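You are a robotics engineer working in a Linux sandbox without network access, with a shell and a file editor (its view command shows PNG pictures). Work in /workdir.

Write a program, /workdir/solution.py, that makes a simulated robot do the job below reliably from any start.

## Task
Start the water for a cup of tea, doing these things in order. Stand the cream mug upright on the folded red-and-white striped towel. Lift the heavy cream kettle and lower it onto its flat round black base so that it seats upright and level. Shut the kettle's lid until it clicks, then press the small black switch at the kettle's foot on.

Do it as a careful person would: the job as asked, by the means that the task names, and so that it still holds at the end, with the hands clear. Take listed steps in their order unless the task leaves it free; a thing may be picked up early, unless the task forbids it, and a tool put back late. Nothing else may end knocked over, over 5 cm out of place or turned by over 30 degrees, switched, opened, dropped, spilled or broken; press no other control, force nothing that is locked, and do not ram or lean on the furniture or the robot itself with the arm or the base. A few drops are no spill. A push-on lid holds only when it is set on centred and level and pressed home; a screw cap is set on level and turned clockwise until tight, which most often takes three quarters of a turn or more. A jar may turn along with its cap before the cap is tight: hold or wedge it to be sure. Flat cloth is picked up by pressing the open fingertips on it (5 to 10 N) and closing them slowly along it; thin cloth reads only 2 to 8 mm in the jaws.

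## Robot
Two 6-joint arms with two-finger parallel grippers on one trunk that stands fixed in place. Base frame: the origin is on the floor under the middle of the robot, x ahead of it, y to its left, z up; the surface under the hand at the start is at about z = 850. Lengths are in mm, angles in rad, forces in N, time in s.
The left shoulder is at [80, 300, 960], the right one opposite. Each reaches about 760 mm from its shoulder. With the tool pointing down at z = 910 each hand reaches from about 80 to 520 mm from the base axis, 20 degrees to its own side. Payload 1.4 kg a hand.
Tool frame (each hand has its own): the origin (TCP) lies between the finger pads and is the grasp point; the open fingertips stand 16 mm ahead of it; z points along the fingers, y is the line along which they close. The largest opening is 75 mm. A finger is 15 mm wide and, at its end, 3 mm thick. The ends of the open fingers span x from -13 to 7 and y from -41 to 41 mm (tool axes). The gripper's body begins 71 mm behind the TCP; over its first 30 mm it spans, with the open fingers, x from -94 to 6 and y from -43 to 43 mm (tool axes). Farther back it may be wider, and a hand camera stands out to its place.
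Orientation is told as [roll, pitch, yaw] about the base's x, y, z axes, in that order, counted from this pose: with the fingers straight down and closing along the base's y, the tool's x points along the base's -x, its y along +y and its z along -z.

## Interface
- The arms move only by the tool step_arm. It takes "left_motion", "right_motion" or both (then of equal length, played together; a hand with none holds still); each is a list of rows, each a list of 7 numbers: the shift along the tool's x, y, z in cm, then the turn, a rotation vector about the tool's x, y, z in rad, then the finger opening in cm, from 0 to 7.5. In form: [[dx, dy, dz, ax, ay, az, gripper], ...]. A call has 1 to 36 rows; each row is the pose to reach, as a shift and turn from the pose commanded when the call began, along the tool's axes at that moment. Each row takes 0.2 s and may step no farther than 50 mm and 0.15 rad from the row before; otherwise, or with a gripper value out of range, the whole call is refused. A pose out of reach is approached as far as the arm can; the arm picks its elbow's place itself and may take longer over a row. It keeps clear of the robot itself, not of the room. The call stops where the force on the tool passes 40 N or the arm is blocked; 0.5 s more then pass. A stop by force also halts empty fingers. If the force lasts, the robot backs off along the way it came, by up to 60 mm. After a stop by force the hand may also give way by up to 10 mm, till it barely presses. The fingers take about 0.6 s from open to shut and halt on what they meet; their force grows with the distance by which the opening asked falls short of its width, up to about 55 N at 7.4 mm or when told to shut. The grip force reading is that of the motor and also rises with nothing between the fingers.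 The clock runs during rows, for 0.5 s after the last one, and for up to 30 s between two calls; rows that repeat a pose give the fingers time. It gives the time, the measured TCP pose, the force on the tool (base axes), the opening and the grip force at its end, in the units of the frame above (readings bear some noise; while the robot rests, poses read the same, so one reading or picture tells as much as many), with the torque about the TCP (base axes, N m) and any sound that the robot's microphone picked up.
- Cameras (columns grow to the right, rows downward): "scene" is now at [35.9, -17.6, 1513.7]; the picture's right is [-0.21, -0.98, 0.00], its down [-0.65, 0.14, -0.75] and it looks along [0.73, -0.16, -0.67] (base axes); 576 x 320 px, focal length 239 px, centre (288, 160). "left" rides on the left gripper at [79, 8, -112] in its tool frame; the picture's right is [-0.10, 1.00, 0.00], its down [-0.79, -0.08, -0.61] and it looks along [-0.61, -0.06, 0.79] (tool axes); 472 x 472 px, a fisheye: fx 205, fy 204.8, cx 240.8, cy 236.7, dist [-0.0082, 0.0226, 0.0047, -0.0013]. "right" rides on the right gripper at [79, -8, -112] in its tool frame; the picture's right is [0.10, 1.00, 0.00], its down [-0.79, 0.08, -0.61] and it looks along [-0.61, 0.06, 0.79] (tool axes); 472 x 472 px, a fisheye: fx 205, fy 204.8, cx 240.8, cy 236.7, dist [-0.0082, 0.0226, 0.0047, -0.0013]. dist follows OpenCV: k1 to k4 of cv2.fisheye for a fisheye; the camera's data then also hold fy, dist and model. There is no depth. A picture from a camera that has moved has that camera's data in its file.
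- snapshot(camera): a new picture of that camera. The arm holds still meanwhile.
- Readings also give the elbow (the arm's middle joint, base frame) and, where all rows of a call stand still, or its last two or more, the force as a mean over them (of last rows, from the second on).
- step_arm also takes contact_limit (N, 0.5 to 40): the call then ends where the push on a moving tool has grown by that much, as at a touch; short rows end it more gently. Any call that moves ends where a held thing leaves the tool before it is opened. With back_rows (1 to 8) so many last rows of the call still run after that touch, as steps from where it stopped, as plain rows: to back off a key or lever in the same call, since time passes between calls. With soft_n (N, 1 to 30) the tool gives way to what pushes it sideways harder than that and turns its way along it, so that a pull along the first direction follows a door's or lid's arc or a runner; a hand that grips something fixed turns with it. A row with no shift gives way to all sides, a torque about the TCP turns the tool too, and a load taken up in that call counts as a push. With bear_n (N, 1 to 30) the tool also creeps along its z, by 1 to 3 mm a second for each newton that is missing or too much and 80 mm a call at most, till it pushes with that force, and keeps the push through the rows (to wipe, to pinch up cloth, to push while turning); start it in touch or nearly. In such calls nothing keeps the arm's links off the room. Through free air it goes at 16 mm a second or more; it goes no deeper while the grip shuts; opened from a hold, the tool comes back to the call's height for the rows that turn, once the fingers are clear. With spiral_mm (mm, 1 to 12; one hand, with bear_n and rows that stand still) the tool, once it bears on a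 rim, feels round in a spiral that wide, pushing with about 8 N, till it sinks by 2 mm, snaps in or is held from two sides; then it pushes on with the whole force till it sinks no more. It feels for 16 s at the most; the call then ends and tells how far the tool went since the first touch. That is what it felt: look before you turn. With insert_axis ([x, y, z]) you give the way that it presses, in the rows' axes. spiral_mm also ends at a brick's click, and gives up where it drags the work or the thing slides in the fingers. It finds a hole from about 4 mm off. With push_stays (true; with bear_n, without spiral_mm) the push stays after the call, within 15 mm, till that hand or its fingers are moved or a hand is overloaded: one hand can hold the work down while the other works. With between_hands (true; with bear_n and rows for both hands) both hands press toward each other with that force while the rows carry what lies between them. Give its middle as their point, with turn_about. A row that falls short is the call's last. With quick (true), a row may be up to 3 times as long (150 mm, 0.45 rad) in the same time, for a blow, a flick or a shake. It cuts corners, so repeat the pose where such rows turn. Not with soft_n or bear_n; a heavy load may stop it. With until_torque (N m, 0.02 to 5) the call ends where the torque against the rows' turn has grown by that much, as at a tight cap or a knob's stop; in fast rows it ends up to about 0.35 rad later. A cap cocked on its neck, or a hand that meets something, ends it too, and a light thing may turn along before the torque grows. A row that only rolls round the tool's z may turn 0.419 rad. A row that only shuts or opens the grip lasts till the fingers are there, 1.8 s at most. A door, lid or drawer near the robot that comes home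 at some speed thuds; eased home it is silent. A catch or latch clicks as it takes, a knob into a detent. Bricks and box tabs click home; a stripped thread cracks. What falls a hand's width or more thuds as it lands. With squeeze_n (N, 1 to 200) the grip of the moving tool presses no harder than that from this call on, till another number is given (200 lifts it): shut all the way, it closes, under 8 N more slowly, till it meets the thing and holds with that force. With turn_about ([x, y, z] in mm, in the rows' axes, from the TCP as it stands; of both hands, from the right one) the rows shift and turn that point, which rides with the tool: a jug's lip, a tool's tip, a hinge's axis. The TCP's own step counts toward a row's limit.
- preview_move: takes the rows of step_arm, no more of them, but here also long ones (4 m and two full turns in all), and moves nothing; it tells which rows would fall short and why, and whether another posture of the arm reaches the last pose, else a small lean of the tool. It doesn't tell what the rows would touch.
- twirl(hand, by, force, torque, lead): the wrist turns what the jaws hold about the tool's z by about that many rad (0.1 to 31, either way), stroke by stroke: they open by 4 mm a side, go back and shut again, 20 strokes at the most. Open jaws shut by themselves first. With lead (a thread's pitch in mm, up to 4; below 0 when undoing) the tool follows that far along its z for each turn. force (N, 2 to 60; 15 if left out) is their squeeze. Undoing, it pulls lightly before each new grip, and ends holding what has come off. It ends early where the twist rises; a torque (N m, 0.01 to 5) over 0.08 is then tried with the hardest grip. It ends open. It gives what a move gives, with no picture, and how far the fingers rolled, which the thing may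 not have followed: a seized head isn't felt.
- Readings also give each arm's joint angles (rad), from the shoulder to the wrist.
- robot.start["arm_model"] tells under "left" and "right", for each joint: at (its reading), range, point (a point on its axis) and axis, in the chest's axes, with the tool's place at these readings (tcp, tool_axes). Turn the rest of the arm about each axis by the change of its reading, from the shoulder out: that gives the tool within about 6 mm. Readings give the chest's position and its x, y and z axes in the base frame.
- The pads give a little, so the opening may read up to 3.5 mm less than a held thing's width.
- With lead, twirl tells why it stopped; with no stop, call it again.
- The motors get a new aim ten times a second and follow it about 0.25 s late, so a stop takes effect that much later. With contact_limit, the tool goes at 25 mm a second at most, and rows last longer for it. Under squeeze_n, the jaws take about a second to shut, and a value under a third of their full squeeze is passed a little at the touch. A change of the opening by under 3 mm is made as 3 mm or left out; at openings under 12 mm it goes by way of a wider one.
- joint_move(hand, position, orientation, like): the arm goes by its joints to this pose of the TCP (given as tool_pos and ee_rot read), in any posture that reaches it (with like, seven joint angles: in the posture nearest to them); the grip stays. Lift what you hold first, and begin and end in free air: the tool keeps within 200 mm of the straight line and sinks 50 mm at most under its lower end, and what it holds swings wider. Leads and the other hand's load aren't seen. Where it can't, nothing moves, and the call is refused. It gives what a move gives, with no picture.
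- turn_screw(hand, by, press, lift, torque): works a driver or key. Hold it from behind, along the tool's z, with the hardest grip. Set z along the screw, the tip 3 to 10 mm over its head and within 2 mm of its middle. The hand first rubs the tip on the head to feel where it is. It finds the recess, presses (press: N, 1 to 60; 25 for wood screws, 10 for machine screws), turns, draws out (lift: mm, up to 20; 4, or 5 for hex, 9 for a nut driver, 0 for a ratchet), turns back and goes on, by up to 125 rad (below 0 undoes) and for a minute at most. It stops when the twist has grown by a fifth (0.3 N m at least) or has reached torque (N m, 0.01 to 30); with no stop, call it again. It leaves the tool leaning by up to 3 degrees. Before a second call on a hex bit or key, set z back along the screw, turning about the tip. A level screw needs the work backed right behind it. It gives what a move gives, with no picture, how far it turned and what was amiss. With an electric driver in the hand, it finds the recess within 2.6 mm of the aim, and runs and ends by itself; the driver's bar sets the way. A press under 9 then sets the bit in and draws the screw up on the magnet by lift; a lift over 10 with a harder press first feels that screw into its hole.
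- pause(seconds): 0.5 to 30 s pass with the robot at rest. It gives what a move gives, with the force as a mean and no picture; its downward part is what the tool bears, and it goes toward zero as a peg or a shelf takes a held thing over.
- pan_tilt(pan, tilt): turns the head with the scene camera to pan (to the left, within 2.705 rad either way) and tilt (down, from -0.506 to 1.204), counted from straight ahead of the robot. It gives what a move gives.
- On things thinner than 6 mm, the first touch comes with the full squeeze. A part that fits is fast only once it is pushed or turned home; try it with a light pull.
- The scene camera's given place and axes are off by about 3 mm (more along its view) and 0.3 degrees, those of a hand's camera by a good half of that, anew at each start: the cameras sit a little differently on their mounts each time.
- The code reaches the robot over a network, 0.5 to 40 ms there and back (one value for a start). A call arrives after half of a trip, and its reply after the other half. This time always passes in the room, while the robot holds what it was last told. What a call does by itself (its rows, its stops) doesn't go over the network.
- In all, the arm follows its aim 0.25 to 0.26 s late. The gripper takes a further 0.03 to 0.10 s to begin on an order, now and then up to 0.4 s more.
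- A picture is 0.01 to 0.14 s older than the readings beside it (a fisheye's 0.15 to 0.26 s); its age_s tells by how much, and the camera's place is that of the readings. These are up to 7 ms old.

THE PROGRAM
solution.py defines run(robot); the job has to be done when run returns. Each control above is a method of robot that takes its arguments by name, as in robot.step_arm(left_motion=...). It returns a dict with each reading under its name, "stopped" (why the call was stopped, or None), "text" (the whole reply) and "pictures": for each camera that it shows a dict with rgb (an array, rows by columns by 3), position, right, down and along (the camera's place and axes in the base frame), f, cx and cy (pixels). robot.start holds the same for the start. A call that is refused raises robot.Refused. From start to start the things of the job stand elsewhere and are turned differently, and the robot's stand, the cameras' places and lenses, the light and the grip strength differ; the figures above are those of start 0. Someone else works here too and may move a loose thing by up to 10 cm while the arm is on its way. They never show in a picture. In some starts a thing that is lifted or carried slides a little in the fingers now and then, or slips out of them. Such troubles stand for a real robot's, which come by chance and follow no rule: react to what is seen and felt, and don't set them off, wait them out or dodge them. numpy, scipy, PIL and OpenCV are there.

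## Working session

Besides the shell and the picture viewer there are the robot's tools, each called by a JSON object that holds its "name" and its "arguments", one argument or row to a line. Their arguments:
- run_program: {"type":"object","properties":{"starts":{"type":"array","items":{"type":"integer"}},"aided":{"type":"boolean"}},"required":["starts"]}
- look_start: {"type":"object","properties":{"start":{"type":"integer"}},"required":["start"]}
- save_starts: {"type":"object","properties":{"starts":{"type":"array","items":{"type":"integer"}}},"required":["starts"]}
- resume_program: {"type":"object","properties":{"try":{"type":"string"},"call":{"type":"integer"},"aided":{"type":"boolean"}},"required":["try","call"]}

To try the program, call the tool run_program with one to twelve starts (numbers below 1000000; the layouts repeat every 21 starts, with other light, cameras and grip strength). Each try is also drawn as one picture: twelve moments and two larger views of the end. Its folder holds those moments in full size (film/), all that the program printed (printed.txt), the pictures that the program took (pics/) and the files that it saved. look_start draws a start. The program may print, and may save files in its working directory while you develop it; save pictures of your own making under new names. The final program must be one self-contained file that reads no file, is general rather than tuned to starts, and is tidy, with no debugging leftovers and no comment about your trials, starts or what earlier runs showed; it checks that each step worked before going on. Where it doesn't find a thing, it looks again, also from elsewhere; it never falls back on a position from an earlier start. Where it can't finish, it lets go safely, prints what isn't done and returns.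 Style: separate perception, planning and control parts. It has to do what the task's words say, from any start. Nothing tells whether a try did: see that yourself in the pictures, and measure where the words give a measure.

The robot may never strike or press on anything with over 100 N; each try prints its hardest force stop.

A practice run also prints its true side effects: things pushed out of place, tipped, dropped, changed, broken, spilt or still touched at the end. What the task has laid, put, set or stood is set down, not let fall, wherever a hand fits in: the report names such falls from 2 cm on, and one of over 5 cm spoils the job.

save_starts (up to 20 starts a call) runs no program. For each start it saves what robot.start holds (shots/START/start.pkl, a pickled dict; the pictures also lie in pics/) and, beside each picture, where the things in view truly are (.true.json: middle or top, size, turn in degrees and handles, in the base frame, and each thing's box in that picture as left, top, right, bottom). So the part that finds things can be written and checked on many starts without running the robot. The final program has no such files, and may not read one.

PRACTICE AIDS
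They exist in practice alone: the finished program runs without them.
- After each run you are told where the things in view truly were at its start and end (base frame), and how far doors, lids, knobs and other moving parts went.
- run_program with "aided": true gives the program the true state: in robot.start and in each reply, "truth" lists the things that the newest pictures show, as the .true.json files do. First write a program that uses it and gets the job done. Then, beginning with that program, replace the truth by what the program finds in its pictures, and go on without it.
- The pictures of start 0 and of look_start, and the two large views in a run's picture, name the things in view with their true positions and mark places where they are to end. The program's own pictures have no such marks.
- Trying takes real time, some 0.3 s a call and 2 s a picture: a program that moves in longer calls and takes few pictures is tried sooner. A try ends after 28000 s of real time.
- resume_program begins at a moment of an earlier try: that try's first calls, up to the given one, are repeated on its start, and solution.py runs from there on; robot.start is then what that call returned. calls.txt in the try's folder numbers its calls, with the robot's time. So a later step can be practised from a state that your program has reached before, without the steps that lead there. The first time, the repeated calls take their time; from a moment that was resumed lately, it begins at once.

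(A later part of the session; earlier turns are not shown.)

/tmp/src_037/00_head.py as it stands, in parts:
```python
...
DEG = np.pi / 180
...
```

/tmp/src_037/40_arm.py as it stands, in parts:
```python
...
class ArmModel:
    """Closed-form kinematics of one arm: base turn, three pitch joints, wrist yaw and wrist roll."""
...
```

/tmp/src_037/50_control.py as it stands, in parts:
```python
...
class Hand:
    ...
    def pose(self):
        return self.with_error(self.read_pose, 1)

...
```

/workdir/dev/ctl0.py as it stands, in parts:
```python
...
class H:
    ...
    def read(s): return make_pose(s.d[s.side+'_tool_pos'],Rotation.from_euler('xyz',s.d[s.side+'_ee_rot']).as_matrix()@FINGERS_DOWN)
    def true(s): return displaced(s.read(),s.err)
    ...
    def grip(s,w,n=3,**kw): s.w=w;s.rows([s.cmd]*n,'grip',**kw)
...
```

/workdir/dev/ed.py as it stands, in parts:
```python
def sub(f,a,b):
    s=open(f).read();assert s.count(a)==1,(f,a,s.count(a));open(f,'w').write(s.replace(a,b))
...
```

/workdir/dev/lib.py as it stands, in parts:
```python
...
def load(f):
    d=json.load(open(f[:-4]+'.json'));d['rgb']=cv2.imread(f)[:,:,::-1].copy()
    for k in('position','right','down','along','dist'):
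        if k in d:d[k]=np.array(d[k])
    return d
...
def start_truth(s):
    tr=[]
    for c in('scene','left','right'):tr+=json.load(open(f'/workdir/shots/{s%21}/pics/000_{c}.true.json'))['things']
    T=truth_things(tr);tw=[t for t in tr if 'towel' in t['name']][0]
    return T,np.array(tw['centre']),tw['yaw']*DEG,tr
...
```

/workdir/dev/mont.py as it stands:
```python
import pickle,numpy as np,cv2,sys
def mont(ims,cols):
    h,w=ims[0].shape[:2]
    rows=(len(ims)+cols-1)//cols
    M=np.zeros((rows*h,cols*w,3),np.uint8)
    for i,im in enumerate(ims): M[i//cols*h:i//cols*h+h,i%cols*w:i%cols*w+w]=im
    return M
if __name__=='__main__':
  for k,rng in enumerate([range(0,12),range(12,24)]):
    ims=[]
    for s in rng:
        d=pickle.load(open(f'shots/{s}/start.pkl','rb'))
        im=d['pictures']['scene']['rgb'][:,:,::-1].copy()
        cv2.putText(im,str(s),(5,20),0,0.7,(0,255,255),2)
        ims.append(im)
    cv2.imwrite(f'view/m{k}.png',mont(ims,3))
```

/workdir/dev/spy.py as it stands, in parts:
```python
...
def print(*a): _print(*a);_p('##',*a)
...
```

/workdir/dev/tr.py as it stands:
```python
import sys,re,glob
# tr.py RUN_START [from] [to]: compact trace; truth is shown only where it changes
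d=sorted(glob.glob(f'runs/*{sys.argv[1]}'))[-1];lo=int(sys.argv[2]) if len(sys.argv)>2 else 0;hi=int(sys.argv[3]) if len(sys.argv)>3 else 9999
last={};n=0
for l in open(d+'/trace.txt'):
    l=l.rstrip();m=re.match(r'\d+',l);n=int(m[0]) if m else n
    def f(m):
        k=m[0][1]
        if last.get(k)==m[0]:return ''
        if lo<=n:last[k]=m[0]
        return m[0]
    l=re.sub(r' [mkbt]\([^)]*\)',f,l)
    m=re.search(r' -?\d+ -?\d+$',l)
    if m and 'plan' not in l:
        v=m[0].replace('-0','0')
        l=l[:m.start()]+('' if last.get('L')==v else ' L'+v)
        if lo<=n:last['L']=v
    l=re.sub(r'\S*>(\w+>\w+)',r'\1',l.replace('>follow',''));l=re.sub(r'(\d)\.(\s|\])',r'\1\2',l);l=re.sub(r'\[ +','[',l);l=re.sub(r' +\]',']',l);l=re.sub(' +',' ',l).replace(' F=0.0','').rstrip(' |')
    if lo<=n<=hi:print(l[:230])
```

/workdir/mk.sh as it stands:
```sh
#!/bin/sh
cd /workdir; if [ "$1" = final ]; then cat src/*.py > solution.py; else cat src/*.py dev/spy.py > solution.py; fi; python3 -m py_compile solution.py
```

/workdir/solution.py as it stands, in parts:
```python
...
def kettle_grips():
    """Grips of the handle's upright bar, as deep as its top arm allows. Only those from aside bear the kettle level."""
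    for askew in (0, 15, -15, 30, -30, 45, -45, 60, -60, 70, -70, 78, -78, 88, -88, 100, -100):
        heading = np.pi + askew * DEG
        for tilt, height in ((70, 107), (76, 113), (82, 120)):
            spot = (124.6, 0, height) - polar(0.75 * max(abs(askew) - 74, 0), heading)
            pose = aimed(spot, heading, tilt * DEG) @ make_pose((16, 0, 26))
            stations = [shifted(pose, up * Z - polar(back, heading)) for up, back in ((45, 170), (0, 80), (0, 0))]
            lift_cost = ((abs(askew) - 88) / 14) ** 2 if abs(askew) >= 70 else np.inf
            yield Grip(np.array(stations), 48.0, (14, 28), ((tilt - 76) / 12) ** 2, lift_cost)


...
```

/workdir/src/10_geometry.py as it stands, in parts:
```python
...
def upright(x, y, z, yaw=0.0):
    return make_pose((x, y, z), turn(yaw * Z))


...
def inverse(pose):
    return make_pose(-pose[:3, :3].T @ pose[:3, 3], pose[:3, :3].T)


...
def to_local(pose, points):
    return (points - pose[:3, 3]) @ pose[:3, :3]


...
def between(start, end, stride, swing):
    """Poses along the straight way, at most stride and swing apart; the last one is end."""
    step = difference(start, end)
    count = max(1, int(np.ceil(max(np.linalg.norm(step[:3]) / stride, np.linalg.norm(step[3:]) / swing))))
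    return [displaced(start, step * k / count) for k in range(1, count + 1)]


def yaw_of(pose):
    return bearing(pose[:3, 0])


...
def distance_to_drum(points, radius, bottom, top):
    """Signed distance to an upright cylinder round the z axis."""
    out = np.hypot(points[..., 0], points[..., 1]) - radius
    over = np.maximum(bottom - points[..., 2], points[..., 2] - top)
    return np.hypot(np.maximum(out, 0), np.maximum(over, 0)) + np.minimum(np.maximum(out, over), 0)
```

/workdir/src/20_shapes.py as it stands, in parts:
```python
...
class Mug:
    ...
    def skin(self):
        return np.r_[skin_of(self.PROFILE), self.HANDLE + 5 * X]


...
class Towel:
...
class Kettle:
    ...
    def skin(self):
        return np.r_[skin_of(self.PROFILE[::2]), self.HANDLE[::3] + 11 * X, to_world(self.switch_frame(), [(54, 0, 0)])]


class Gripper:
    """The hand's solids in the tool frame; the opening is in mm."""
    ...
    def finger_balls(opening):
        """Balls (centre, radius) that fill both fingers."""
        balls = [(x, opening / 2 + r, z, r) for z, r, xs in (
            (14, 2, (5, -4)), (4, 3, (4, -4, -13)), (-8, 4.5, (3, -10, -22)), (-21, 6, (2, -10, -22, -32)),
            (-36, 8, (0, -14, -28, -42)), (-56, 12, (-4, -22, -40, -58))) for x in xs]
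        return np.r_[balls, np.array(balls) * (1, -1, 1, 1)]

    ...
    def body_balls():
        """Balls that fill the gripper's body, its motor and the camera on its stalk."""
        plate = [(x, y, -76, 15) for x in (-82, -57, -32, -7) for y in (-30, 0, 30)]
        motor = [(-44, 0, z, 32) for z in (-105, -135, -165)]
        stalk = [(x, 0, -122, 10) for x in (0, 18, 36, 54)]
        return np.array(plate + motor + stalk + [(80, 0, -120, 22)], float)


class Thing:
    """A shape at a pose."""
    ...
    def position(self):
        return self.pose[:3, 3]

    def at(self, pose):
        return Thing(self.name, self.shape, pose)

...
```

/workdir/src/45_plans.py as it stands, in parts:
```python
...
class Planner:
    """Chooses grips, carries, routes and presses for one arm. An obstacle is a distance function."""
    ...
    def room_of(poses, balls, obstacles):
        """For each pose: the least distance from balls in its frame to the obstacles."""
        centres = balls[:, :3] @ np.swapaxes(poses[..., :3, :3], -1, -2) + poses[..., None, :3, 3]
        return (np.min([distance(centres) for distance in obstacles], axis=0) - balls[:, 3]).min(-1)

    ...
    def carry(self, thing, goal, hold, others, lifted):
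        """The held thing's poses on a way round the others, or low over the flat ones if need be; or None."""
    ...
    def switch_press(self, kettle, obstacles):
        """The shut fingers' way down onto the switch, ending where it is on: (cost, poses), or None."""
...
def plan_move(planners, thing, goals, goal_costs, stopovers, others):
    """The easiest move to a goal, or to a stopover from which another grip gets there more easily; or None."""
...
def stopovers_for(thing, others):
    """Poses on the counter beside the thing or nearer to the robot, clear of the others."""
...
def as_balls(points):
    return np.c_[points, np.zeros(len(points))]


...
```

```bash
cd /workdir && python3 - <<'E'
import json,glob
first=True
for d in sorted(glob.glob('shots/*'),key=lambda s:int(s.split('/')[-1]) if s.split('/')[-1].isdigit() else 0):
    fs=glob.glob(d+'/**/*scene*.true.json',recursive=True)
    if not fs: continue
    T=json.load(open(fs[0]))
    T=T if isinstance(T,list) else T.get('things',T)
    if first: print([t for t in T if 'spoon' in t['name'] or 'bowl' in t['name']][:2]);first=False
    print(d,'; '.join(f"{t['name'].split()[-1]} {[round(v) for v in t['centre']]} y{t.get('yaw')}" for t in T if 'centre' in t and not any(k in t['name'] for k in('kettle','mug','towel'))))
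E
```

```text
[{'name': 'tasting bowl', 'centre': [467.0, 381.0, 878.0], 'size': [124.0, 118.0, 56.0], 'yaw': 5.0, 'tilt': 0, 'foot_top_z': [850.0, 906.0], 'box': [87, 225, 139, 266]}, {'name': 'tasting bowl', 'centre': [456.0, 521.0, 878.0], 'size': [124.0, 118.0, 56.0], 'yaw': 5.0, 'tilt': 0, 'foot_top_z': [850.0, 906.0], 'box': [33, 252, 84, 284]}]
shots/0 bowl [467, 381, 878] y5.0; bowl [456, 521, 878] y5.0; spoon [540, -518, 858] y-85.0; drawer [547, 214, 706] yNone; bowl [444, 660, 878] y5.0; door [460, -388, 461] yNone; dial [755, 322, 902] yNone
shots/1 drawer [562, 238, 706] yNone; spoon [536, -494, 858] y-87.0; bowl [471, 665, 878] y3.0; dial [773, 340, 902] yNone; drawer [555, 237, 501] yNone; door [460, -362, 461] yNone
shots/2 bowl [475, 480, 878] y-3.0; spoon [477, -541, 858] y-93.0; drawer [581, 184, 706] yNone; bowl [482, 620, 878] y-3.0; dial [801, 263, 902] yNone; door [415, -402, 461] yNone; drawer [573, 184, 501] yNone; saucepan [830, -419, 899] y-93.0; lid [834, -336, 965] y-93.0
shots/3 bowl [573, 510, 878] y-6.0; spoon [468, -572, 858] y-96.0; drawer [605, 147, 706] yNone; bowl [587, 649, 878] y-6.0; dial [829, 217, 902] yNone; door [413, -430, 461] yNone
shots/4 drawer [538, 294, 706] yNone; spoon [560, -438, 858] y-83.0; bowl [424, 683, 878] y7.0; drawer [531, 293, 501] yNone; door [475, -311, 461] yNone
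shots/5 drawer [562, 180, 706] yNone; spoon [498, -549, 858] y-90.0; bowl [494, 606, 878] y0.0; dial [778, 272, 902] yNone; drawer [555, 180, 501] yNone; door [429, -414, 461] yNone
shots/6 bowl [465, 430, 878] y1.0; drawer [534, 201, 706] yNone; spoon [476, -529, 858] y-89.0; bowl [463, 570, 878] y1.0; dial [749, 294, 902] yNone; drawer [527, 201, 501] yNone; door [405, -394, 461] yNone
shots/7 bowl [503, 355, 878] y-3.0; bowl [510, 495, 878] y-3.0; drawer [559, 152, 706] yNone; spoon [455, -573, 858] y-93.0; bowl [517, 634, 878] y-3.0; dial [879, -265, 935] yNone; dial [780, 231, 902] yNone; lid [861, -461, 965] y-93.0; saucepan [857, -544, 899] y-93.0
shots/8 spoon [487, -390, 858] y-89.0; drawer [534, 341, 706] yNone; bowl [463, 529, 878] y1.0; bowl [459, 669, 878] y1.0; dial [748, 437, 902] yNone; drawer [527, 341, 501] yNone; door [414, -256, 461] yNone
shots/9 drawer [540, 181, 706] yNone; spoon [474, -548, 858] y-90.0; bowl [474, 598, 878] y0.0; dial [757, 272, 902] yNone; drawer [533, 181, 501] yNone; door [405, -412, 461] yNone; bowl [474, 738, 878] y0.0
shots/10 bowl [515, 552, 878] y6.0; drawer [617, 189, 706] yNone; spoon [623, -543, 858] y-84.0; bowl [501, 691, 878] y6.0; dial [824, 301, 902] yNone
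shots/11 spoon [526, -492, 858] y-88.0; drawer [565, 239, 706] yNone; bowl [483, 652, 878] y2.0; dial [778, 338, 902] yNone; drawer [558, 239, 501] yNone; door [452, -359, 461] yNone
shots/12 bowl [469, 410, 878] y0.0; drawer [535, 209, 706] yNone; spoon [469, -520, 858] y-90.0; bowl [469, 550, 878] y0.0; dial [752, 300, 902] yNone; bowl [469, 690, 878] y0.0; drawer [528, 209, 501] yNone; door [400, -384, 461] yNone
shots/13 bowl [543, 557, 878] y-4.0; drawer [583, 153, 706] yNone; spoon [470, -570, 858] y-94.0; dial [805, 230, 902] yNone; bowl [552, 696, 878] y-4.0
shots/14 spoon [499, -535, 858] y-96.0; bowl [619, 514, 878] y-6.0; drawer [648, 182, 706] yNone; bowl [635, 654, 878] y-6.0; door [446, -392, 461] yNone
shots/15 bowl [524, 363, 878] y-3.0; bowl [531, 503, 878] y-3.0; drawer [581, 178, 706] yNone; spoon [477, -547, 858] y-93.0; bowl [539, 642, 878] y-3.0; dial [802, 257, 902] yNone; drawer [574, 178, 501] yNone
shots/16 spoon [455, -430, 858] y-93.0; bowl [502, 501, 878] y-3.0; drawer [558, 295, 706] yNone; bowl [509, 641, 878] y-3.0; dial [778, 375, 902] yNone; drawer [551, 295, 501] yNone; door [392, -291, 461] yNone
shots/17 bowl [533, 539, 878] y-1.0; drawer [589, 156, 706] yNone; spoon [504, -572, 858] y-91.0; bowl [536, 679, 878] y-1.0; dial [808, 241, 902] yNone; door [439, -434, 461] yNone
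shots/18 spoon [441, -525, 858] y-94.0; drawer [556, 198, 706] yNone; bowl [516, 613, 878] y-4.0; dial [777, 275, 902] yNone; drawer [549, 199, 501] yNone; door [381, -385, 461] yNone
shots/19 bowl [425, 406, 878] y7.0; spoon [528, -480, 858] y-83.0; bowl [408, 545, 878] y7.0; drawer [509, 252, 706] yNone; bowl [392, 684, 878] y7.0; dial [714, 367, 902] yNone; door [443, -353, 461] yNone; drawer [502, 251, 501] yNone
shots/20 bowl [557, 310, 878] y-5.0; bowl [570, 450, 878] y-5.0; drawer [608, 135, 706] yNone; bowl [582, 589, 878] y-5.0; spoon [477, -585, 858] y-95.0; dial [832, 206, 902] yNone
shots/21 bowl [467, 381, 878] y5.0; bowl [456, 521, 878] y5.0; spoon [540, -518, 858] y-85.0; drawer [547, 214, 706] yNone; bowl [444, 660, 878] y5.0; door [460, -388, 461] yNone; dial [755, 322, 902] yNone
shots/22 drawer [562, 238, 706] yNone; spoon [536, -494, 858] y-87.0; bowl [471, 665, 878] y3.0; dial [773, 340, 902] yNone; drawer [555, 237, 501] yNone; door [460, -362, 461] yNone
shots/23 bowl [475, 480, 878] y-3.0; spoon [477, -541, 858] y-93.0; drawer [581, 184, 706] yNone; bowl [482, 620, 878] y-3.0; dial [801, 263, 902] yNone; door [415, -402, 461] yNone; drawer [573, 184, 501] yNone; saucepan [830, -419, 899] y-93.0; lid [834, -336, 965] y-93.0
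shots/24 bowl [573, 510, 878] y-6.0; spoon [468, -572, 858] y-96.0; drawer [605, 147, 706] yNone; bowl [587, 649, 878] y-6.0; dial [829, 217, 902] yNone; door [413, -430, 461] yNone
shots/25 drawer [538, 294, 706] yNone; spoon [560, -438, 858] y-83.0; bowl [424, 683, 878] y7.0; drawer [531, 293, 501] yNone; door [475, -311, 461] yNone
shots/26 drawer [562, 180, 706] yNone; spoon [498, -549, 858] y-90.0; bowl [494, 606, 878] y0.0; dial [778, 272, 902] yNone; drawer [555, 180, 501] yNone; door [429, -414, 461] yNone
shots/27 bowl [465, 430, 878] y1.0; drawer [534, 201, 706] yNone; spoon [476, -529, 858] y-89.0; bowl [463, 570, 878] y1.0; dial [749, 294, 902] yNone; bowl [462, 710, 878] y1.0; drawer [527, 201, 501] yNone; door [405, -394, 461] yNone
shots/28 bowl [503, 355, 878] y-3.0; bowl [510, 495, 878] y-3.0; drawer [559, 152, 706] yNone; spoon [455, -573, 858] y-93.0; bowl [517, 634, 878] y-3.0; dial [879, -265, 935] yNone; dial [780, 231, 902] yNone; lid [861, -461, 965] y-93.0; saucepan [857, -544, 899] y-93.0
shots/29 spoon [487, -390, 858] y-89.0; drawer [534, 341, 706] yNone; bowl [463, 529, 878] y1.0; bowl [459, 669, 878] y1.0; dial [748, 437, 902] yNone; drawer [527, 341, 501] yNone; door [414, -256, 461] yNone
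shots/30 drawer [540, 181, 706] yNone; spoon [474, -548, 858] y-90.0; bowl [474, 598, 878] y0.0; dial [757, 272, 902] yNone; drawer [533, 181, 501] yNone; door [405, -412, 461] yNone; bowl [474, 738, 878] y0.0
shots/31 bowl [515, 552, 878] y6.0; drawer [617, 189, 706] yNone; spoon [623, -543, 858] y-84.0; bowl [501, 691, 878] y6.0; dial [824, 301, 902] yNone
shots/32 spoon [526, -492, 858] y-88.0; drawer [565, 239, 706] yNone; bowl [483, 652, 878] y2.0; dial [778, 338, 902] yNone; drawer [558, 239, 501] yNone; door [452, -359, 461] yNone
shots/33 bowl [469, 410, 878] y0.0; drawer [535, 209, 706] yNone; spoon [469, -520, 858] y-90.0; bowl [469, 550, 878] y0.0; dial [752, 300, 902] yNone; bowl [469, 690, 878] y0.0; drawer [528, 209, 501] yNone; door [400, -384, 461] yNone
shots/34 bowl [543, 557, 878] y-4.0; drawer [583, 153, 706] yNone; spoon [470, -570, 858] y-94.0; dial [805, 230, 902] yNone; bowl [552, 696, 878] y-4.0; drawer [576, 154, 501] yNone
shots/35 spoon [499, -535, 858] y-96.0; bowl [619, 514, 878] y-6.0; drawer [648, 182, 706] yNone; bowl [635, 654, 878] y-6.0; door [446, -392, 461] yNone
shots/36 bowl [524, 363, 878] y-3.0; bowl [531, 503, 878] y-3.0; drawer [581, 178, 706] yNone; spoon [477, -547, 858] y-93.0; bowl [539, 642, 878] y-3.0; dial [802, 257, 902] yNone; drawer [574, 178, 501] yNone
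shots/37 spoon [455, -430, 858] y-93.0; bowl [502, 501, 878] y-3.0; drawer [558, 295, 706] yNone; bowl [509, 641, 878] y-3.0; dial [778, 375, 902] yNone; drawer [551, 295, 501] yNone; door [392, -291, 461] yNone
shots/38 bowl [533, 539, 878] y-1.0; drawer [589, 156, 706] yNone; spoon [504, -572, 858] y-91.0; bowl [536, 679, 878] y-1.0; dial [808, 241, 902] yNone; door [439, -434, 461] yNone; drawer [582, 156, 501] yNone
shots/39 spoon [441, -525, 858] y-94.0; drawer [556, 198, 706] yNone; bowl [516, 613, 878] y-4.0; dial [777, 275, 902] yNone; drawer [549, 199, 501] yNone; door [381, -385, 461] yNone
```

```bash
cd /workdir && cat dev/allplans.sh dev/t_plan.py dev/lib.py dev/ed.py dev/v.py; python3 - <<'E'
import json,glob
T=json.load(open(glob.glob('shots/2/**/*scene*.true.json',recursive=True)[0]))
for t in T:
    if any(k in t['name'] for k in('spoon','sauce','dial')):print(t)
E
```

```text
cd /workdir;(python3 dev/t_plan.py 0 1 2 3 4 5 6 7 8 9 10 > /tmp/a.txt & python3 dev/t_plan.py 11 12 13 14 15 16 17 18 19 20 > /tmp/b.txt; wait); cat /tmp/a.txt /tmp/b.txt | sed -E 's/ M[lr] .*//; s/\|L ([0-9.]*) [^|]*\|S ([0-9.]*).*/L\1 S\2/' | tr -d '\n' | sed -E 's/#([0-9]+)    K/\n\1 K/g; s/    K/ | K/g'; echo
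from lib import *
def desc(A,P,W=0,G=None):
    q=A.joints(P);e='' if not W else f" e{A.effort(q,A.deflection(q,W*Z,to_local(G,Kettle.MASS_CENTRE))):.2f} b{A.burden(q,A.deflection(q,W*Z,to_local(G,Kettle.MASS_CENTRE))):.3f}";q=np.degrees(q)
    return f"h{bearing(P[:3,2])/DEG:.0f} t{np.degrees(np.arccos(-P[2,2])):.0f} el{q[2]:.0f} wy{q[4]:.0f}{e}"
for s in map(int,sys.argv[1:]):
    st=pickle.load(open(f'shots/{s}/start.pkl','rb'));T,tw,ty,_=start_truth(s);t0=time.time();out=f"#{s} "
    P={k:Planner(ArmModel(st,k)) for k in('left','right')};m,k,b=T['mug'],T['kettle'],T['base'];towel=Thing('towel',Towel(),upright(*tw[:2],850,ty))
    x0=m.position[0]-65;stop=lambda t,o:(lambda S:S[S[:,0,3]-t.shape.RADIUS-20>x0])(stopovers_for(t,o))
    yaws=np.arange(-90,91,15)*DEG
    for i in range(3):
        r=plan_move(P,m,[upright(*tw[:2],867,yaw_of(m.pose)+y) for y in yaws],(yaws/1.5)**2,stop(m,[k,b,towel]),[k,b,towel])
        if not r: out+='M NONE';break
        out+=f"M{r[0][0]} {desc(P[r[0]].arm,m.pose@r[1].stations[-1])} ";m=m.at(r[2])
        if m.position[2]>860:break
        out+=f"{m.position[:2].round()} "
    m=m.at(upright(*tw[:2],867));R=P['right'];yaws=np.arange(-240,-29,15)*DEG;goals=[upright(*b.position[:2],867,y) for y in yaws];ex=[]
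    for g in goals:
        ex.append(sum(min((f(p,k.at(g),[b.distance]) or [np.inf])[0] for p in P.values()) for f in(Planner.lid_push,Planner.switch_press))/2)
    for i in range(4):
        r=plan_move(P,k,goals,ex,stop(k,[m,b,towel]),[m,b,towel])
        if not r: out+='K NONE';break
        G=r[1].stations[-1];A=P[r[0]].arm;W=14*r.lifted
        out+=f"\n    K{r[0][0]} {'lift' if W else 'slide '+str((r[2][:2,3]-k.position[:2]).round())+' via%.0f'%(yaw_of(dragged(k,r[2],4)[1])/DEG)} phi{bearing(-G[:3,2])/DEG:.0f} y{yaw_of(k.pose)/DEG:.0f} {desc(A,k.pose@G,W,G)} > y{yaw_of(r[2])/DEG:.0f} {desc(A,r[2]@G,W,G)} ";k=k.at(r[2])
        if k.position[2]>860:
            a=R.lid_push(k,[]);w=R.switch_press(k,[b.distance]);out+=f"|L {a[0]:.1f} {desc(R.arm,a[1][-2])}|S "+(f"{w[0]:.1f} {desc(R.arm,w[1][-1])}" if w else 'left');break
    print(out,f'{time.time()-t0:.0f}s',flush=True)
import glob,json,pickle,time,sys,os,re
sys.path.insert(0,'/workdir/dev')
from mont import mont
exec(compile(''.join(open(f).read() for f in sorted(glob.glob('/workdir/src/*.py'))),'all','exec'))
def load(f):
    d=json.load(open(f[:-4]+'.json'));d['rgb']=cv2.imread(f)[:,:,::-1].copy()
    for k in('position','right','down','along','dist'):
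        if k in d:d[k]=np.array(d[k])
    return d
def truth_things(tr):
    T={}
    for t in tr:
        n=t['name']
        if 'centre' not in t: continue
        c=np.array(t['centre']);y=t.get('yaw',0)*DEG
        if n=='mug':T['mug']=Thing('mug',Mug(),upright(*(c-polar(19.,y))[:2],t['foot_top_z'][0],y))
        if n=='kettle':T['kettle']=Thing('kettle',Kettle(),upright(*(c-polar(31.5,y))[:2],t['foot_top_z'][0],y))
        if n=='kettle base':T['base']=Thing('base',Base(),upright(c[0],c[1],850.,0))
    return T
def start_truth(s):
    tr=[]
    for c in('scene','left','right'):tr+=json.load(open(f'/workdir/shots/{s%21}/pics/000_{c}.true.json'))['things']
    T=truth_things(tr);tw=[t for t in tr if 'towel' in t['name']][0]
    return T,np.array(tw['centre']),tw['yaw']*DEG,tr
def draw(pic,things,sc=1.5,hiders=()):
    im=(255*(pic.rgb[:,:,::-1]/255)**.7);im[pic.clear==0]*=(1,.75,.75);im=cv2.resize(im.astype(np.uint8),None,fx=sc,fy=sc,interpolation=cv2.INTER_CUBIC)
    for c in contours_of(pic,things,hiders):
        if not len(c):continue
        o,f=c.find_edges(2.5)
        for q,k in zip(c.pixels,f&(abs(o)<=1.3)):
            x,y=np.rint((q+.5)*sc-.5).astype(int);im[max(y,0):y+2,max(x,0):x+2]=(0,255,0) if k else (255,0,255)
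    return np.ascontiguousarray(im[::-1,::-1]) if 'dist' in pic.data else im
def mount_of(st,side):
    tool=make_pose(st[side+'_tool_pos'],Rotation.from_euler('xyz',st[side+'_ee_rot']).as_matrix()@FINGERS_DOWN)
    return inverse(tool)@camera_pose(st['pictures'][side])
np.set_printoptions(suppress=True,precision=1,linewidth=200)
def fmt(step): return f"{step[:3].round(1)} {np.degrees(step[3:]).round(1)}"
def sub(f,a,b):
    s=open(f).read();assert s.count(a)==1,(f,a,s.count(a));open(f,'w').write(s.replace(a,b))
def block(f,start,end,new):
    s=open(f).read();i=s.index(start);j=s.index(end,i+1) if end else len(s);open(f,'w').write(s[:i]+new+s[j:])
G='src/10_geometry.py';S='src/20_shapes.py';I='src/30_picture.py';F='src/35_finding.py'
A='src/40_arm.py';P='src/45_plans.py';C='src/50_control.py';V='src/55_view.py';J='src/60_job.py';Y='dev/spy.py'
import sys,cv2,numpy as np,glob
sys.path.insert(0,'dev')
from mont import mont
# usage: v.py scale cols files...
sc=float(sys.argv[1]);cols=int(sys.argv[2]);ims=[]
for f in sys.argv[3:]:
    im=cv2.imread(f)
    if im.shape[0]==im.shape[1]: im=im[::-1,::-1]
    im=(255*(im/255.)**0.7).astype(np.uint8)
    im=cv2.resize(im,None,fx=sc,fy=sc,interpolation=cv2.INTER_CUBIC)
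    cv2.putText(im,f.split('/')[-1][:-4],(5,15),0,0.5,(0,255,255),1)
    ims.append(im)
H=max(i.shape[0] for i in ims);W=max(i.shape[1] for i in ims)
ims=[np.pad(i,((0,H-i.shape[0]),(0,W-i.shape[1]),(0,0))) for i in ims]
cv2.imwrite('view/v.png',mont(ims,cols))Traceback (most recent call last):
  File "<stdin>", line 4, in <module>
  File "<stdin>", line 4, in <genexpr>
TypeError: string indices must be integers, not 'str'
```

```bash
cd /workdir && cat > dev/t_clut.py <<'E'
from lib import *
def clutter(tr):
    out={}
    for t in tr:
        if 'size' not in t or any(k in t['name'] for k in('kettle','mug','towel')):continue
        c=np.array(t['centre']);sz=np.array(t['size']);pose=upright(*c,t['yaw']*DEG)
        if 'bowl' in t['name']:f=lambda p,pose=pose,sz=sz:distance_to_drum(to_local(pose,p),61,-28,28)
        else:
            def f(p,pose=pose,sz=sz):
                o=np.abs(to_local(pose,p))-sz/2;return np.linalg.norm(np.maximum(o,0),axis=-1)+np.minimum(o.max(-1),0)
        out[t['name'].split()[-1]+str(round(c[1]))]=f
    return out
def rep(tag,poses,balls,CL,lim=25):
    o=[]
    for n,f in CL.items():
        r=Planner.room_of(np.asarray(poses),balls,[f]).min()
        if r<lim:o.append(f"{n}:{r:.0f}")
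    return f" [{tag} {' '.join(o)}]" if o else ''
def dense(ps):
    o=[ps[0]]
    for p in ps[1:]:o+=between(o[-1],p,10,.05)
    return np.array(o)
for s in map(int,sys.argv[1:]):
    st=pickle.load(open(f'shots/{s}/start.pkl','rb'));T,tw,ty,tr=start_truth(s);out=f"#{s} ";CL=clutter(tr)
    P={k:Planner(ArmModel(st,k)) for k in('left','right')};m,k,b=T['mug'],T['kettle'],T['base'];towel=Thing('towel',Towel(),upright(*tw[:2],850,ty))
    x0=m.position[0]-65
    def stop(t,o):
        S=stopovers_for(t,o);S=S[S[:,0,3]-t.shape.RADIUS-20>x0]
        return S[np.min([f(S[:,:3,3]+5*Z) for f in CL.values()],axis=0)>t.shape.RADIUS+20]
    B=np.r_[Gripper.finger_balls(40),Gripper.body_balls()]
    def move(t,r,others):
        S=r.grip.stations;way=P[r.side].carry(t,r.goal,inverse(S[-1]),others,r.lifted)
        return f" {t.name[0]}{r.side[0]}{'' if r.lifted else '~'}t{np.degrees(np.arccos(-S[-1][2,2])):.0f}"+rep('in',dense(t.pose@S),B,CL)+rep('way',way@S[-1],B,CL)+rep('thing',way,as_balls(t.shape.skin()),CL)+rep('out',dense(r.goal@S),B,CL)
    yaws=np.arange(-90,91,15)*DEG
    for i in range(3):
        r=plan_move(P,m,[upright(*tw[:2],867,yaw_of(m.pose)+y) for y in yaws],(yaws/1.5)**2,stop(m,[k,b,towel]),[k,b,towel])
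        if not r: out+='M NONE';break
        out+=move(m,r,[k,b,towel]);m=m.at(r[2])
        if m.position[2]>860:break
    yaws=np.arange(-255,-44,15)*DEG;goals=[upright(*b.position[:2],867,y) for y in yaws]
    ex=[sum(min((f(p,k.at(g),[b.distance]) or [np.inf])[0] for p in P.values()) for f in(Planner.lid_push,Planner.switch_press))/2 for g in goals]
    for i in range(4):
        r=plan_move(P,k,goals,ex,stop(k,[m,b,towel]),[m,b,towel])
        if not r: out+='K NONE';break
        out+=move(k,r,[m,b,towel]);k=k.at(r[2])
        if k.position[2]>860:
            w=min([w for p in P.values() if (w:=p.switch_press(k,[b.distance]))],key=lambda w:w[0]);out+=' S'+rep('sw',dense(w[1]),B,CL);break
    print(out,flush=True)
E
(python3 dev/t_clut.py 0 1 2 3 4 5 6 7 8 9 10 > /tmp/a.txt 2>&1 & python3 dev/t_clut.py 11 12 13 14 15 16 17 18 19 20 > /tmp/b.txt 2>&1; wait); cat /tmp/a.txt /tmp/b.txt; grep -h -A12 '"wooden spoon"' shots/2/pics/000_scene.true.json | tr -d ' \n' | grep -o '"name":"woodenspoon"[^}]*' | head -1
```

```text
#0  mrt45 krt70 S
#1  mlt45 kr~t70 klt70 S
#2  mlt45 kr~t70 krt70 S [sw spoon-541:16]
#3  mlt45 kr~t70 [out spoon-572:11] krt70 S
#4  mlt35 kl~t70 krt70 S
#5  mlt45 kr~t70 krt70 S
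#6  mlt45 krt70 S [sw spoon-529:24]
#7  mrt35 mlt45 kr~t70 krt70 S
#8  mlt45 kr~t70 [way spoon-390:20] [out spoon-390:11] krt70 [in spoon-390:11] S [sw spoon-390:15]
#9  mrt35 mlt45 kl~t70 krt70 S
#10  mrt45 mlt58 kr~t70 kr~t70 krt76 S
#11  mlt35 kl~t70 krt70 S
#12  mrt35 mlt45 kr~t70 [out spoon-520:11] krt70 S
#13  mlt52 kr~t70 kr~t70 krt70 S
#14  mrt45 mlt58 kr~t70 [out spoon-535:11] krt70 S
#15  mlt52 krt70 S
#16  mlt45 krt70 S
#17  mrt45 mlt52 kr~t70 krt70 S
#18  mlt45 kl~t70 krt70 S
#19  mrt35 mlt45 kr~t70 [out spoon-480:25] krt70 S
#20  mrt35 mlt45 kr~t70 krt70 S [sw spoon-585:15]
"name":"woodenspoon","centre":[477.0,-541.0,858.0],"size":[299.0,48.0,16.0],"yaw":-93.0,"tilt":0,"foot_top_z":[850.0,866.0],"handles":[[481.0,-482.0,856.0]],"box":[382,196,418,203]
```

```bash
cd /workdir && python3 - <<'E'
exec(open('dev/ed.py').read())
sub(P,"((45, 170), (0, 80), (0, 0))]","((50, 170), (14, 80), (0, 0))]")
E
./mk.sh final; awk 'length>120{print FILENAME":"FNR": "$0}' src/*.py; python3 -m pyflakes solution.py 2>&1 | head; python3 - <<'E'
import re,collections
s=open('/workdir/solution.py').read()
names=set(re.findall(r'def (\w+)',s))|set(re.findall(r'\b([A-Z][A-Z_]+)\b',s))|set(re.findall(r'self\.(\w+)',s))
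print([n for n in names if len(re.findall(r'\b'+n+r'\b',s))<2])
E
wc solution.py
```

```text
src/30_picture.py:196:         gone = np.concatenate([difference(shifted(np.eye(4), pivot), m.pose @ inverse(prior) @ shifted(np.eye(4), pivot))
src/45_plans.py:98:             flat, obstacles = [t for t in others if t.name in passable], [t.distance for t in others if t.name not in passable]
src/45_plans.py:149:         off, on = (to_world(kettle.pose @ Kettle(switch=a).switch_frame(), (40, 0, 1)) for a in (0, Kettle.SWITCH_TRAVEL))
src/45_plans.py:159:         costs = costs + self.cost(paths, 0.0, [*obstacles, kettle.distance], [kettle.part("body"), kettle.part("handle")])
src/45_plans.py:173:         return aimed(position, ahead + np.clip(wrap(bearing(np.mean(spots, 0) - position) - ahead), -0.9, 0.9), 60 * DEG)
src/45_plans.py:239:         way = np.array([distance / 200 + angle / 2 for distance, angle in (gap(thing.pose, pose) for pose in stopovers)])
src/45_plans.py:243:         if planners[move.side].carry(thing, move.goal, inverse(move.grip.stations[-1]), others, move.lifted) is not None:
src/45_plans.py:265:         obstacles.append(other.at(shifted(other.pose, polar(overlap, bearing(other.position - thing.position)))).distance)
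src/50_control.py:52:                        orientation=list(readings[f"{self.side}_ee_rot"]), like=list(readings[f"{self.side}_joint angles"]))
src/50_control.py:87:         return lambda points: (np.linalg.norm(points[..., None, :] - balls[::3, :3], axis=-1) - balls[::3, 3]).min(-1) - 15
src/55_view.py:89:         """Fit the held thing to the hand's own picture: near its expected pose, or far off if that is clearly better."""
src/60_job.py:50:         route = self.planners[hand.side].route(hand.aim, pose, opening, [*self.obstacles(), self.other(hand).obstacle()])
src/60_job.py:174:         path = self.planners[held.hand.side].carry(held.thing, goal, held.in_hand, self.view.others(held.thing.name), held.lifted)
src/60_job.py:234:         goals = [upright(*view["towel"].position + Towel.SEAT * Z, yaw_of(view["mug"].pose) + turned) for turned in turns]
python3.13: No module named pyflakes
['MORPH_CLOSE', '__getitem__', 'BORDER_CONSTANT', '__len__', 'INTER_LINEAR', 'knob_distance']
 1916 11074 96210 solution.py
```

```bash
cd /workdir && ls runs/041_start50 | grep -v fit; cat runs/041_start50/printed.txt; grep -l "stopped in row" runs/*/trace.txt | while read f; do grep -h "stopped in row" $f | sed -E 's/ off=.*\] F=/ F=/; s/ m\(.*//' | sed "s|^|$(echo $f | cut -d/ -f2) |" | cut -c1-200; done | tail -40
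```

```text
calls.txt
film
film.png
pics
printed.txt
solution.py
trace.txt
Done: the mug stands on the towel; the kettle sits on its base; the lid is shut; the switch is on.
cpu 30s
026_start8 188 369s r2 lift>bring>settle>follow p=[742. -98. 945.] F=14.4 w=21.8 stopped in row 2 (right hand): the arm was blocked; the comm
026_start8 ## Trouble before the kettle sits on its base: the right arm was stopped: stopped in row 2 (right hand): the arm was blocked; the commanded pose is now the measured one.
026_start8 213 422s r2 lift>bring>settle>follow p=[ 743. -100.  945.] F=14.2 w=22.1 stopped in row 2 (right hand): the arm was blocked; the comm
026_start8 ## Trouble before the kettle sits on its base: the right arm was stopped: stopped in row 2 (right hand): the arm was blocked; the commanded pose is now the measured one.
026_start9 145 239s r5 hover>bring>settle>follow p=[686.  -9. 928.] F=13.8 w=21.6 stopped in row 5 (right hand): the force on the tool passed 
026_start9 ## Trouble before the kettle sits on its base: the right arm was stopped: stopped in row 5 (right hand): the force on the tool passed its limit at 40 N (the readings are from after the stop
026_start9 172 292s r4 hover>bring>settle>follow p=[700.  -9. 928.] F=13.7 w=21.4 stopped in row 4 (right hand): the force on the tool passed 
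026_start9 ## Trouble before the kettle sits on its base: the right arm was stopped: stopped in row 4 (right hand): the force on the tool passed its limit at 40 N (the readings are from after the stop
026_start9 199 344s r11 seat_kettle>carry>follow p=[712. -15. 929.] F=13.7 w=22.1 stopped in row 5 (right hand): the force on the tool passed 
026_start9 ## Trouble before the kettle sits on its base: the right arm was stopped: stopped in row 5 (right hand): the force on the tool passed its limit at 40 N (the readings are from after the stop
026_start9 248 444s r11 seat_kettle>carry>follow p=[678. -79. 931.] F=13.8 w=21.6 stopped in row 11 (right hand): the arm was blocked; the com
026_start9 ## Trouble before the kettle sits on its base: the right arm was stopped: stopped in row 11 (right hand): the arm was blocked; the commanded pose is now the measured one.
036_start9 307 524s r3 switch_on>press>follow p=[ 578. -193.  900.] F=-8.0 w=0.0 heard: click stopped in row 3 (right hand): the force on the tool passed 
036_start9 ## Trouble before the switch is on: the right arm was stopped: stopped in row 3 (right hand): the force on the tool passed its limit at 40 N (the readings are from after the stop); the comm
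036_start9 338 577s r19 switch_on>press>follow p=[ 554. -197.  868.] F=-12.0 w=0.0 heard: click stopped in row 16 (right hand): the force on the tool passed
036_start9 ## Trouble before the switch is on: the right arm was stopped: stopped in row 16 (right hand): the force on the tool passed its limit at 40 N (the readings are from after the stop); the com
037_start12 121 204s r14 seat_kettle>carry>follow p=[ 669. -404. 1126.] F=13.5 w=0.0 stopped in row 10 (right hand): the held thing left the tool
037_start12 ## Trouble before the kettle sits on its base: the right arm was stopped: stopped in row 10 (right hand): the held thing left the tool; the commanded pose is now the measured one.
037_start13 160 278s r13 seat_kettle>carry>follow p=[ 641. -172. 1082.] F=13.5 w=0.0 stopped in row 7 (right hand): the held thing left the tool;
037_start13 ## Trouble before the kettle sits on its base: the right arm was stopped: stopped in row 7 (right hand): the held thing left the tool; the commanded pose is now the measured one.
038_start12 75 126s l8 place_mug>lift>follow p=[ 442. -106.  965.] F=3.0 w=0.0 stopped in row 8 (left hand): the held thing left the tool; 
038_start12 ## Trouble before the mug stands on the towel: the left arm was stopped: stopped in row 8 (left hand): the held thing left the tool; the commanded pose is now the measured one.
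038_start3 287 489s r3 switch_on>press>follow p=[ 569. -382.  897.] F=-7.0 w=9.9 heard: click stopped in row 1 (right hand): the force on the tool passed 
038_start4 144 261s r14 seat_kettle>carry>follow p=[ 656.  -58. 1158.] F=13.3 w=0.0 stopped in row 9 (right hand): the held thing left the tool;
038_start4 ## Trouble before the kettle sits on its base: the right arm was stopped: stopped in row 9 (right hand): the held thing left the tool; the commanded pose is now the measured one.
039_start10 149 235s r5 hover>bring>settle>follow p=[ 778. -280.  948.] F=13.4 w=20.1 stopped in row 5 (right hand): the arm was blocked; the comm
039_start10 ## Trouble before the kettle sits on its base: the right arm was stopped: stopped in row 5 (right hand): the arm was blocked; the commanded pose is now the measured one.
039_start27 30 62s l6 stand_back>abandon>follow p=[ 474.  -96. 1009.] F=2.9 w=0.0 stopped in row 6 (left hand): the held thing left the tool; 
039_start27 ## Trouble before the mug stands on the towel: the left arm was stopped: stopped in row 6 (left hand): the held thing left the tool; the commanded pose is now the measured one.
040_start10 56 87s l10 place_mug>carry>follow p=[558.  43. 972.] F=2.5 w=0.0 stopped in row 6 (left hand): the held thing left the tool; 
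040_start10 ## Trouble before the mug stands on the towel: the left arm was stopped: stopped in row 6 (left hand): the held thing left the tool; the commanded pose is now the measured one.
040_start10 252 402s r8 seat_kettle>carry>follow p=[ 801. -294.  962.] F=13.2 w=22.4 stopped in row 5 (right hand): the force on the tool passed 
040_start10 ## Trouble before the kettle sits on its base: the right arm was stopped: stopped in row 5 (right hand): the force on the tool passed its limit at 40 N (the readings are from after the sto
040_start10 279 453s r8 seat_kettle>carry>follow p=[ 797. -286.  958.] F=12.9 w=22.4 stopped in row 5 (right hand): the force on the tool passed 
040_start10 ## Trouble before the kettle sits on its base: the right arm was stopped: stopped in row 5 (right hand): the force on the tool passed its limit at 40 N (the readings are from after the sto
040_start10 323 529s r5 hover>bring>settle>follow p=[ 787. -285.  959.] F=13.7 w=21.9 stopped in row 5 (right hand): the arm was blocked; the comm
040_start10 ## Trouble before the kettle sits on its base: the right arm was stopped: stopped in row 5 (right hand): the arm was blocked; the commanded pose is now the measured one.
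040_start22 238 399s r8 seat_kettle>carry>follow p=[ 742. -170.  959.] F=13.7 w=22.4 stopped in row 6 (right hand): the force on the tool passed 
040_start22 ## Trouble before the kettle sits on its base: the right arm was stopped: stopped in row 6 (right hand): the force on the tool passed its limit at 40 N (the readings are from after the sto
041_start50 158 268s r3 switch_on>press>follow p=[ 514. -327.  897.] F=-7.0 w=0.0 heard: click stopped in row 3 (right hand): the force on the tool passed 
```

```bash
cd /workdir && for d in runs/03[3-9]_* runs/04*; do [ -f $d/trace.txt ] && echo -n "$(basename $d):$(grep -c 'switch_on>press' $d/trace.txt)/$(grep -c 'shut_lid>press' $d/trace.txt) "; done; echo; python3 dev/tr.py 041_start50 148 170; sed -n 156,160p runs/041_start50/calls.txt | cut -c1-300
```

```text
036_start1:6/5 036_start11:9/7 036_start2:6/4 036_start5:4/6 036_start8:4/7 036_start9:31/5 037_start12:0/0 037_start13:8/5 037_start14:6/4 037_start15:8/3 037_start16:4/5 037_start17:5/4 037_start18:6/3 037_start19:5/4 037_start20:3/3 037_start9:8/4 038_start0:5/5 038_start12:7/7 038_start3:7/5 038_start4:0/0 038_start6:6/5 039_start10:0/0 039_start27:0/0 039_start4:0/0 039_start7:0/0 040_start10:0/0 040_start22:0/0 040_start36:4/7 040_start37:5/4 041_start42:6/4 041_start43:5/5 041_start44:4/5 041_start45:4/5 041_start46:5/3 041_start47:9/6 041_start48:4/6 041_start49:6/5 041_start50:7/5 041_start51:6/6 041_start52:6/5 041_start55:3/4 
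148 258s r11 approach>settle p=[512 -326 940] off=[0.4 0.2 -0.2][-0.2 0.1 0.2] w=0.0 m(492,278,867 y114 t0) k(624,-295,866 y-104 t0) b(621,-294) t(496,279) L 0 0
149 align right True err [1.3 1.3 -5.1][1.7 -0.3 -0.3] kettle(626,-294,867 y-103 t0.0) b42/43 k75/90
150 259s r4 approach>settle p=[512 -326 918] off=[0.7 0.6 -0.1][0 0.1 0] w=0.0
151 align right True err [1.9 1.7 -4.9][1.9 -0.5 -0.3] kettle(626,-294,867 y-103 t0.0) b40/43 k67/80
152 260s r2 switch_on>settle p=[510 -326 917] off=[-0.9 1.5 -0.3][0.1 0.1 0.3] w=0.0
153 262s r6 switch_on>press p=[516 -329 903] off=[4.3 -2 6.6][-0.4 -1.5 -0] F=-2.0 w=0.0
154 263s r3 switch_on>press p=[516 -328 902] off=[4.2 -0.2 6.1][-0 -1.5 -0.4] F=-3.0 w=0.0
155 264s r3 switch_on>press p=[517 -327 902] off=[4.7 -0 5.9][-0.1 -1.5 -0.1] F=-4.0 w=0.0 L 0 1
156 266s r3 switch_on>press p=[517 -327 901] off=[4.7 0.4 5.4][-0.2 -1.5 -0.1] F=-5.0 w=0.0
157 267s r3 switch_on>press p=[516 -328 901] off=[4.4 -0.5 5][-0 -1.4 0] F=-6.0 w=0.0
158 268s r3 switch_on>press p=[514 -327 897] off=[2.5 0.1 1.5][-0.2 -0.6 0.1] F=-7.0 w=0.0 heard: click stopped in row 3 (right hand): the force on the tool passed L 0 14
 lag 69.0 13 [0.1 2.8 2.3 7.7 -0.2 0] q [-4 13 121 -4 1 4] F [0.0, -0.2, 0.4] [-0.03, -0.09, 0.0]
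159 269s r3 switch_on>press p=[508 -326 899] off=[-4.3 1.4 -5.2][0.3 1.5 -0.1] w=0.0
160 271s r8 switch_on>withdraw p=[508 -327 935] off=[-3.4 0.5 -5.7][0.1 1.4 0.1] w=0.0
161 273s r8 switch_on>withdraw p=[449 -325 1013] off=[-2.5 0.5 -2.5][0.1 1.6 0.1] w=0.0
163 275s r2 approach>travel p=[451 -327 1015] off=[-0.4 0.1 -0.7][0.1 0.2 0.1] w=0.0
164 align right True err [-0.2 0.5 -7.6][1.8 -0.4 -0.3] kettle(626,-294,867 y-103 t0.0) b41/43 k108/126
165 278s r12 rest>travel p=[272 -511 1074] off=[0.4 1.2 3.6][-0.2 -0.2 -0.1] w=0.0
166 survey towel(494,280,850 y60 t0.0) base(625,-292,850 y0 t0.0) kettle(625,-292,867 y-104 t0.0) mug(498,282,867 y116 t0.0) b41/44 k154/161 m62/68
## Done: the mug stands on the towel; the kettle sits on its base; the lid is shut; the switch is on.
156 265.6 s step_arm
157 266.7 s step_arm
158 268.0 s step_arm
159 269.2 s step_arm
160 271.3 s step_arm
```

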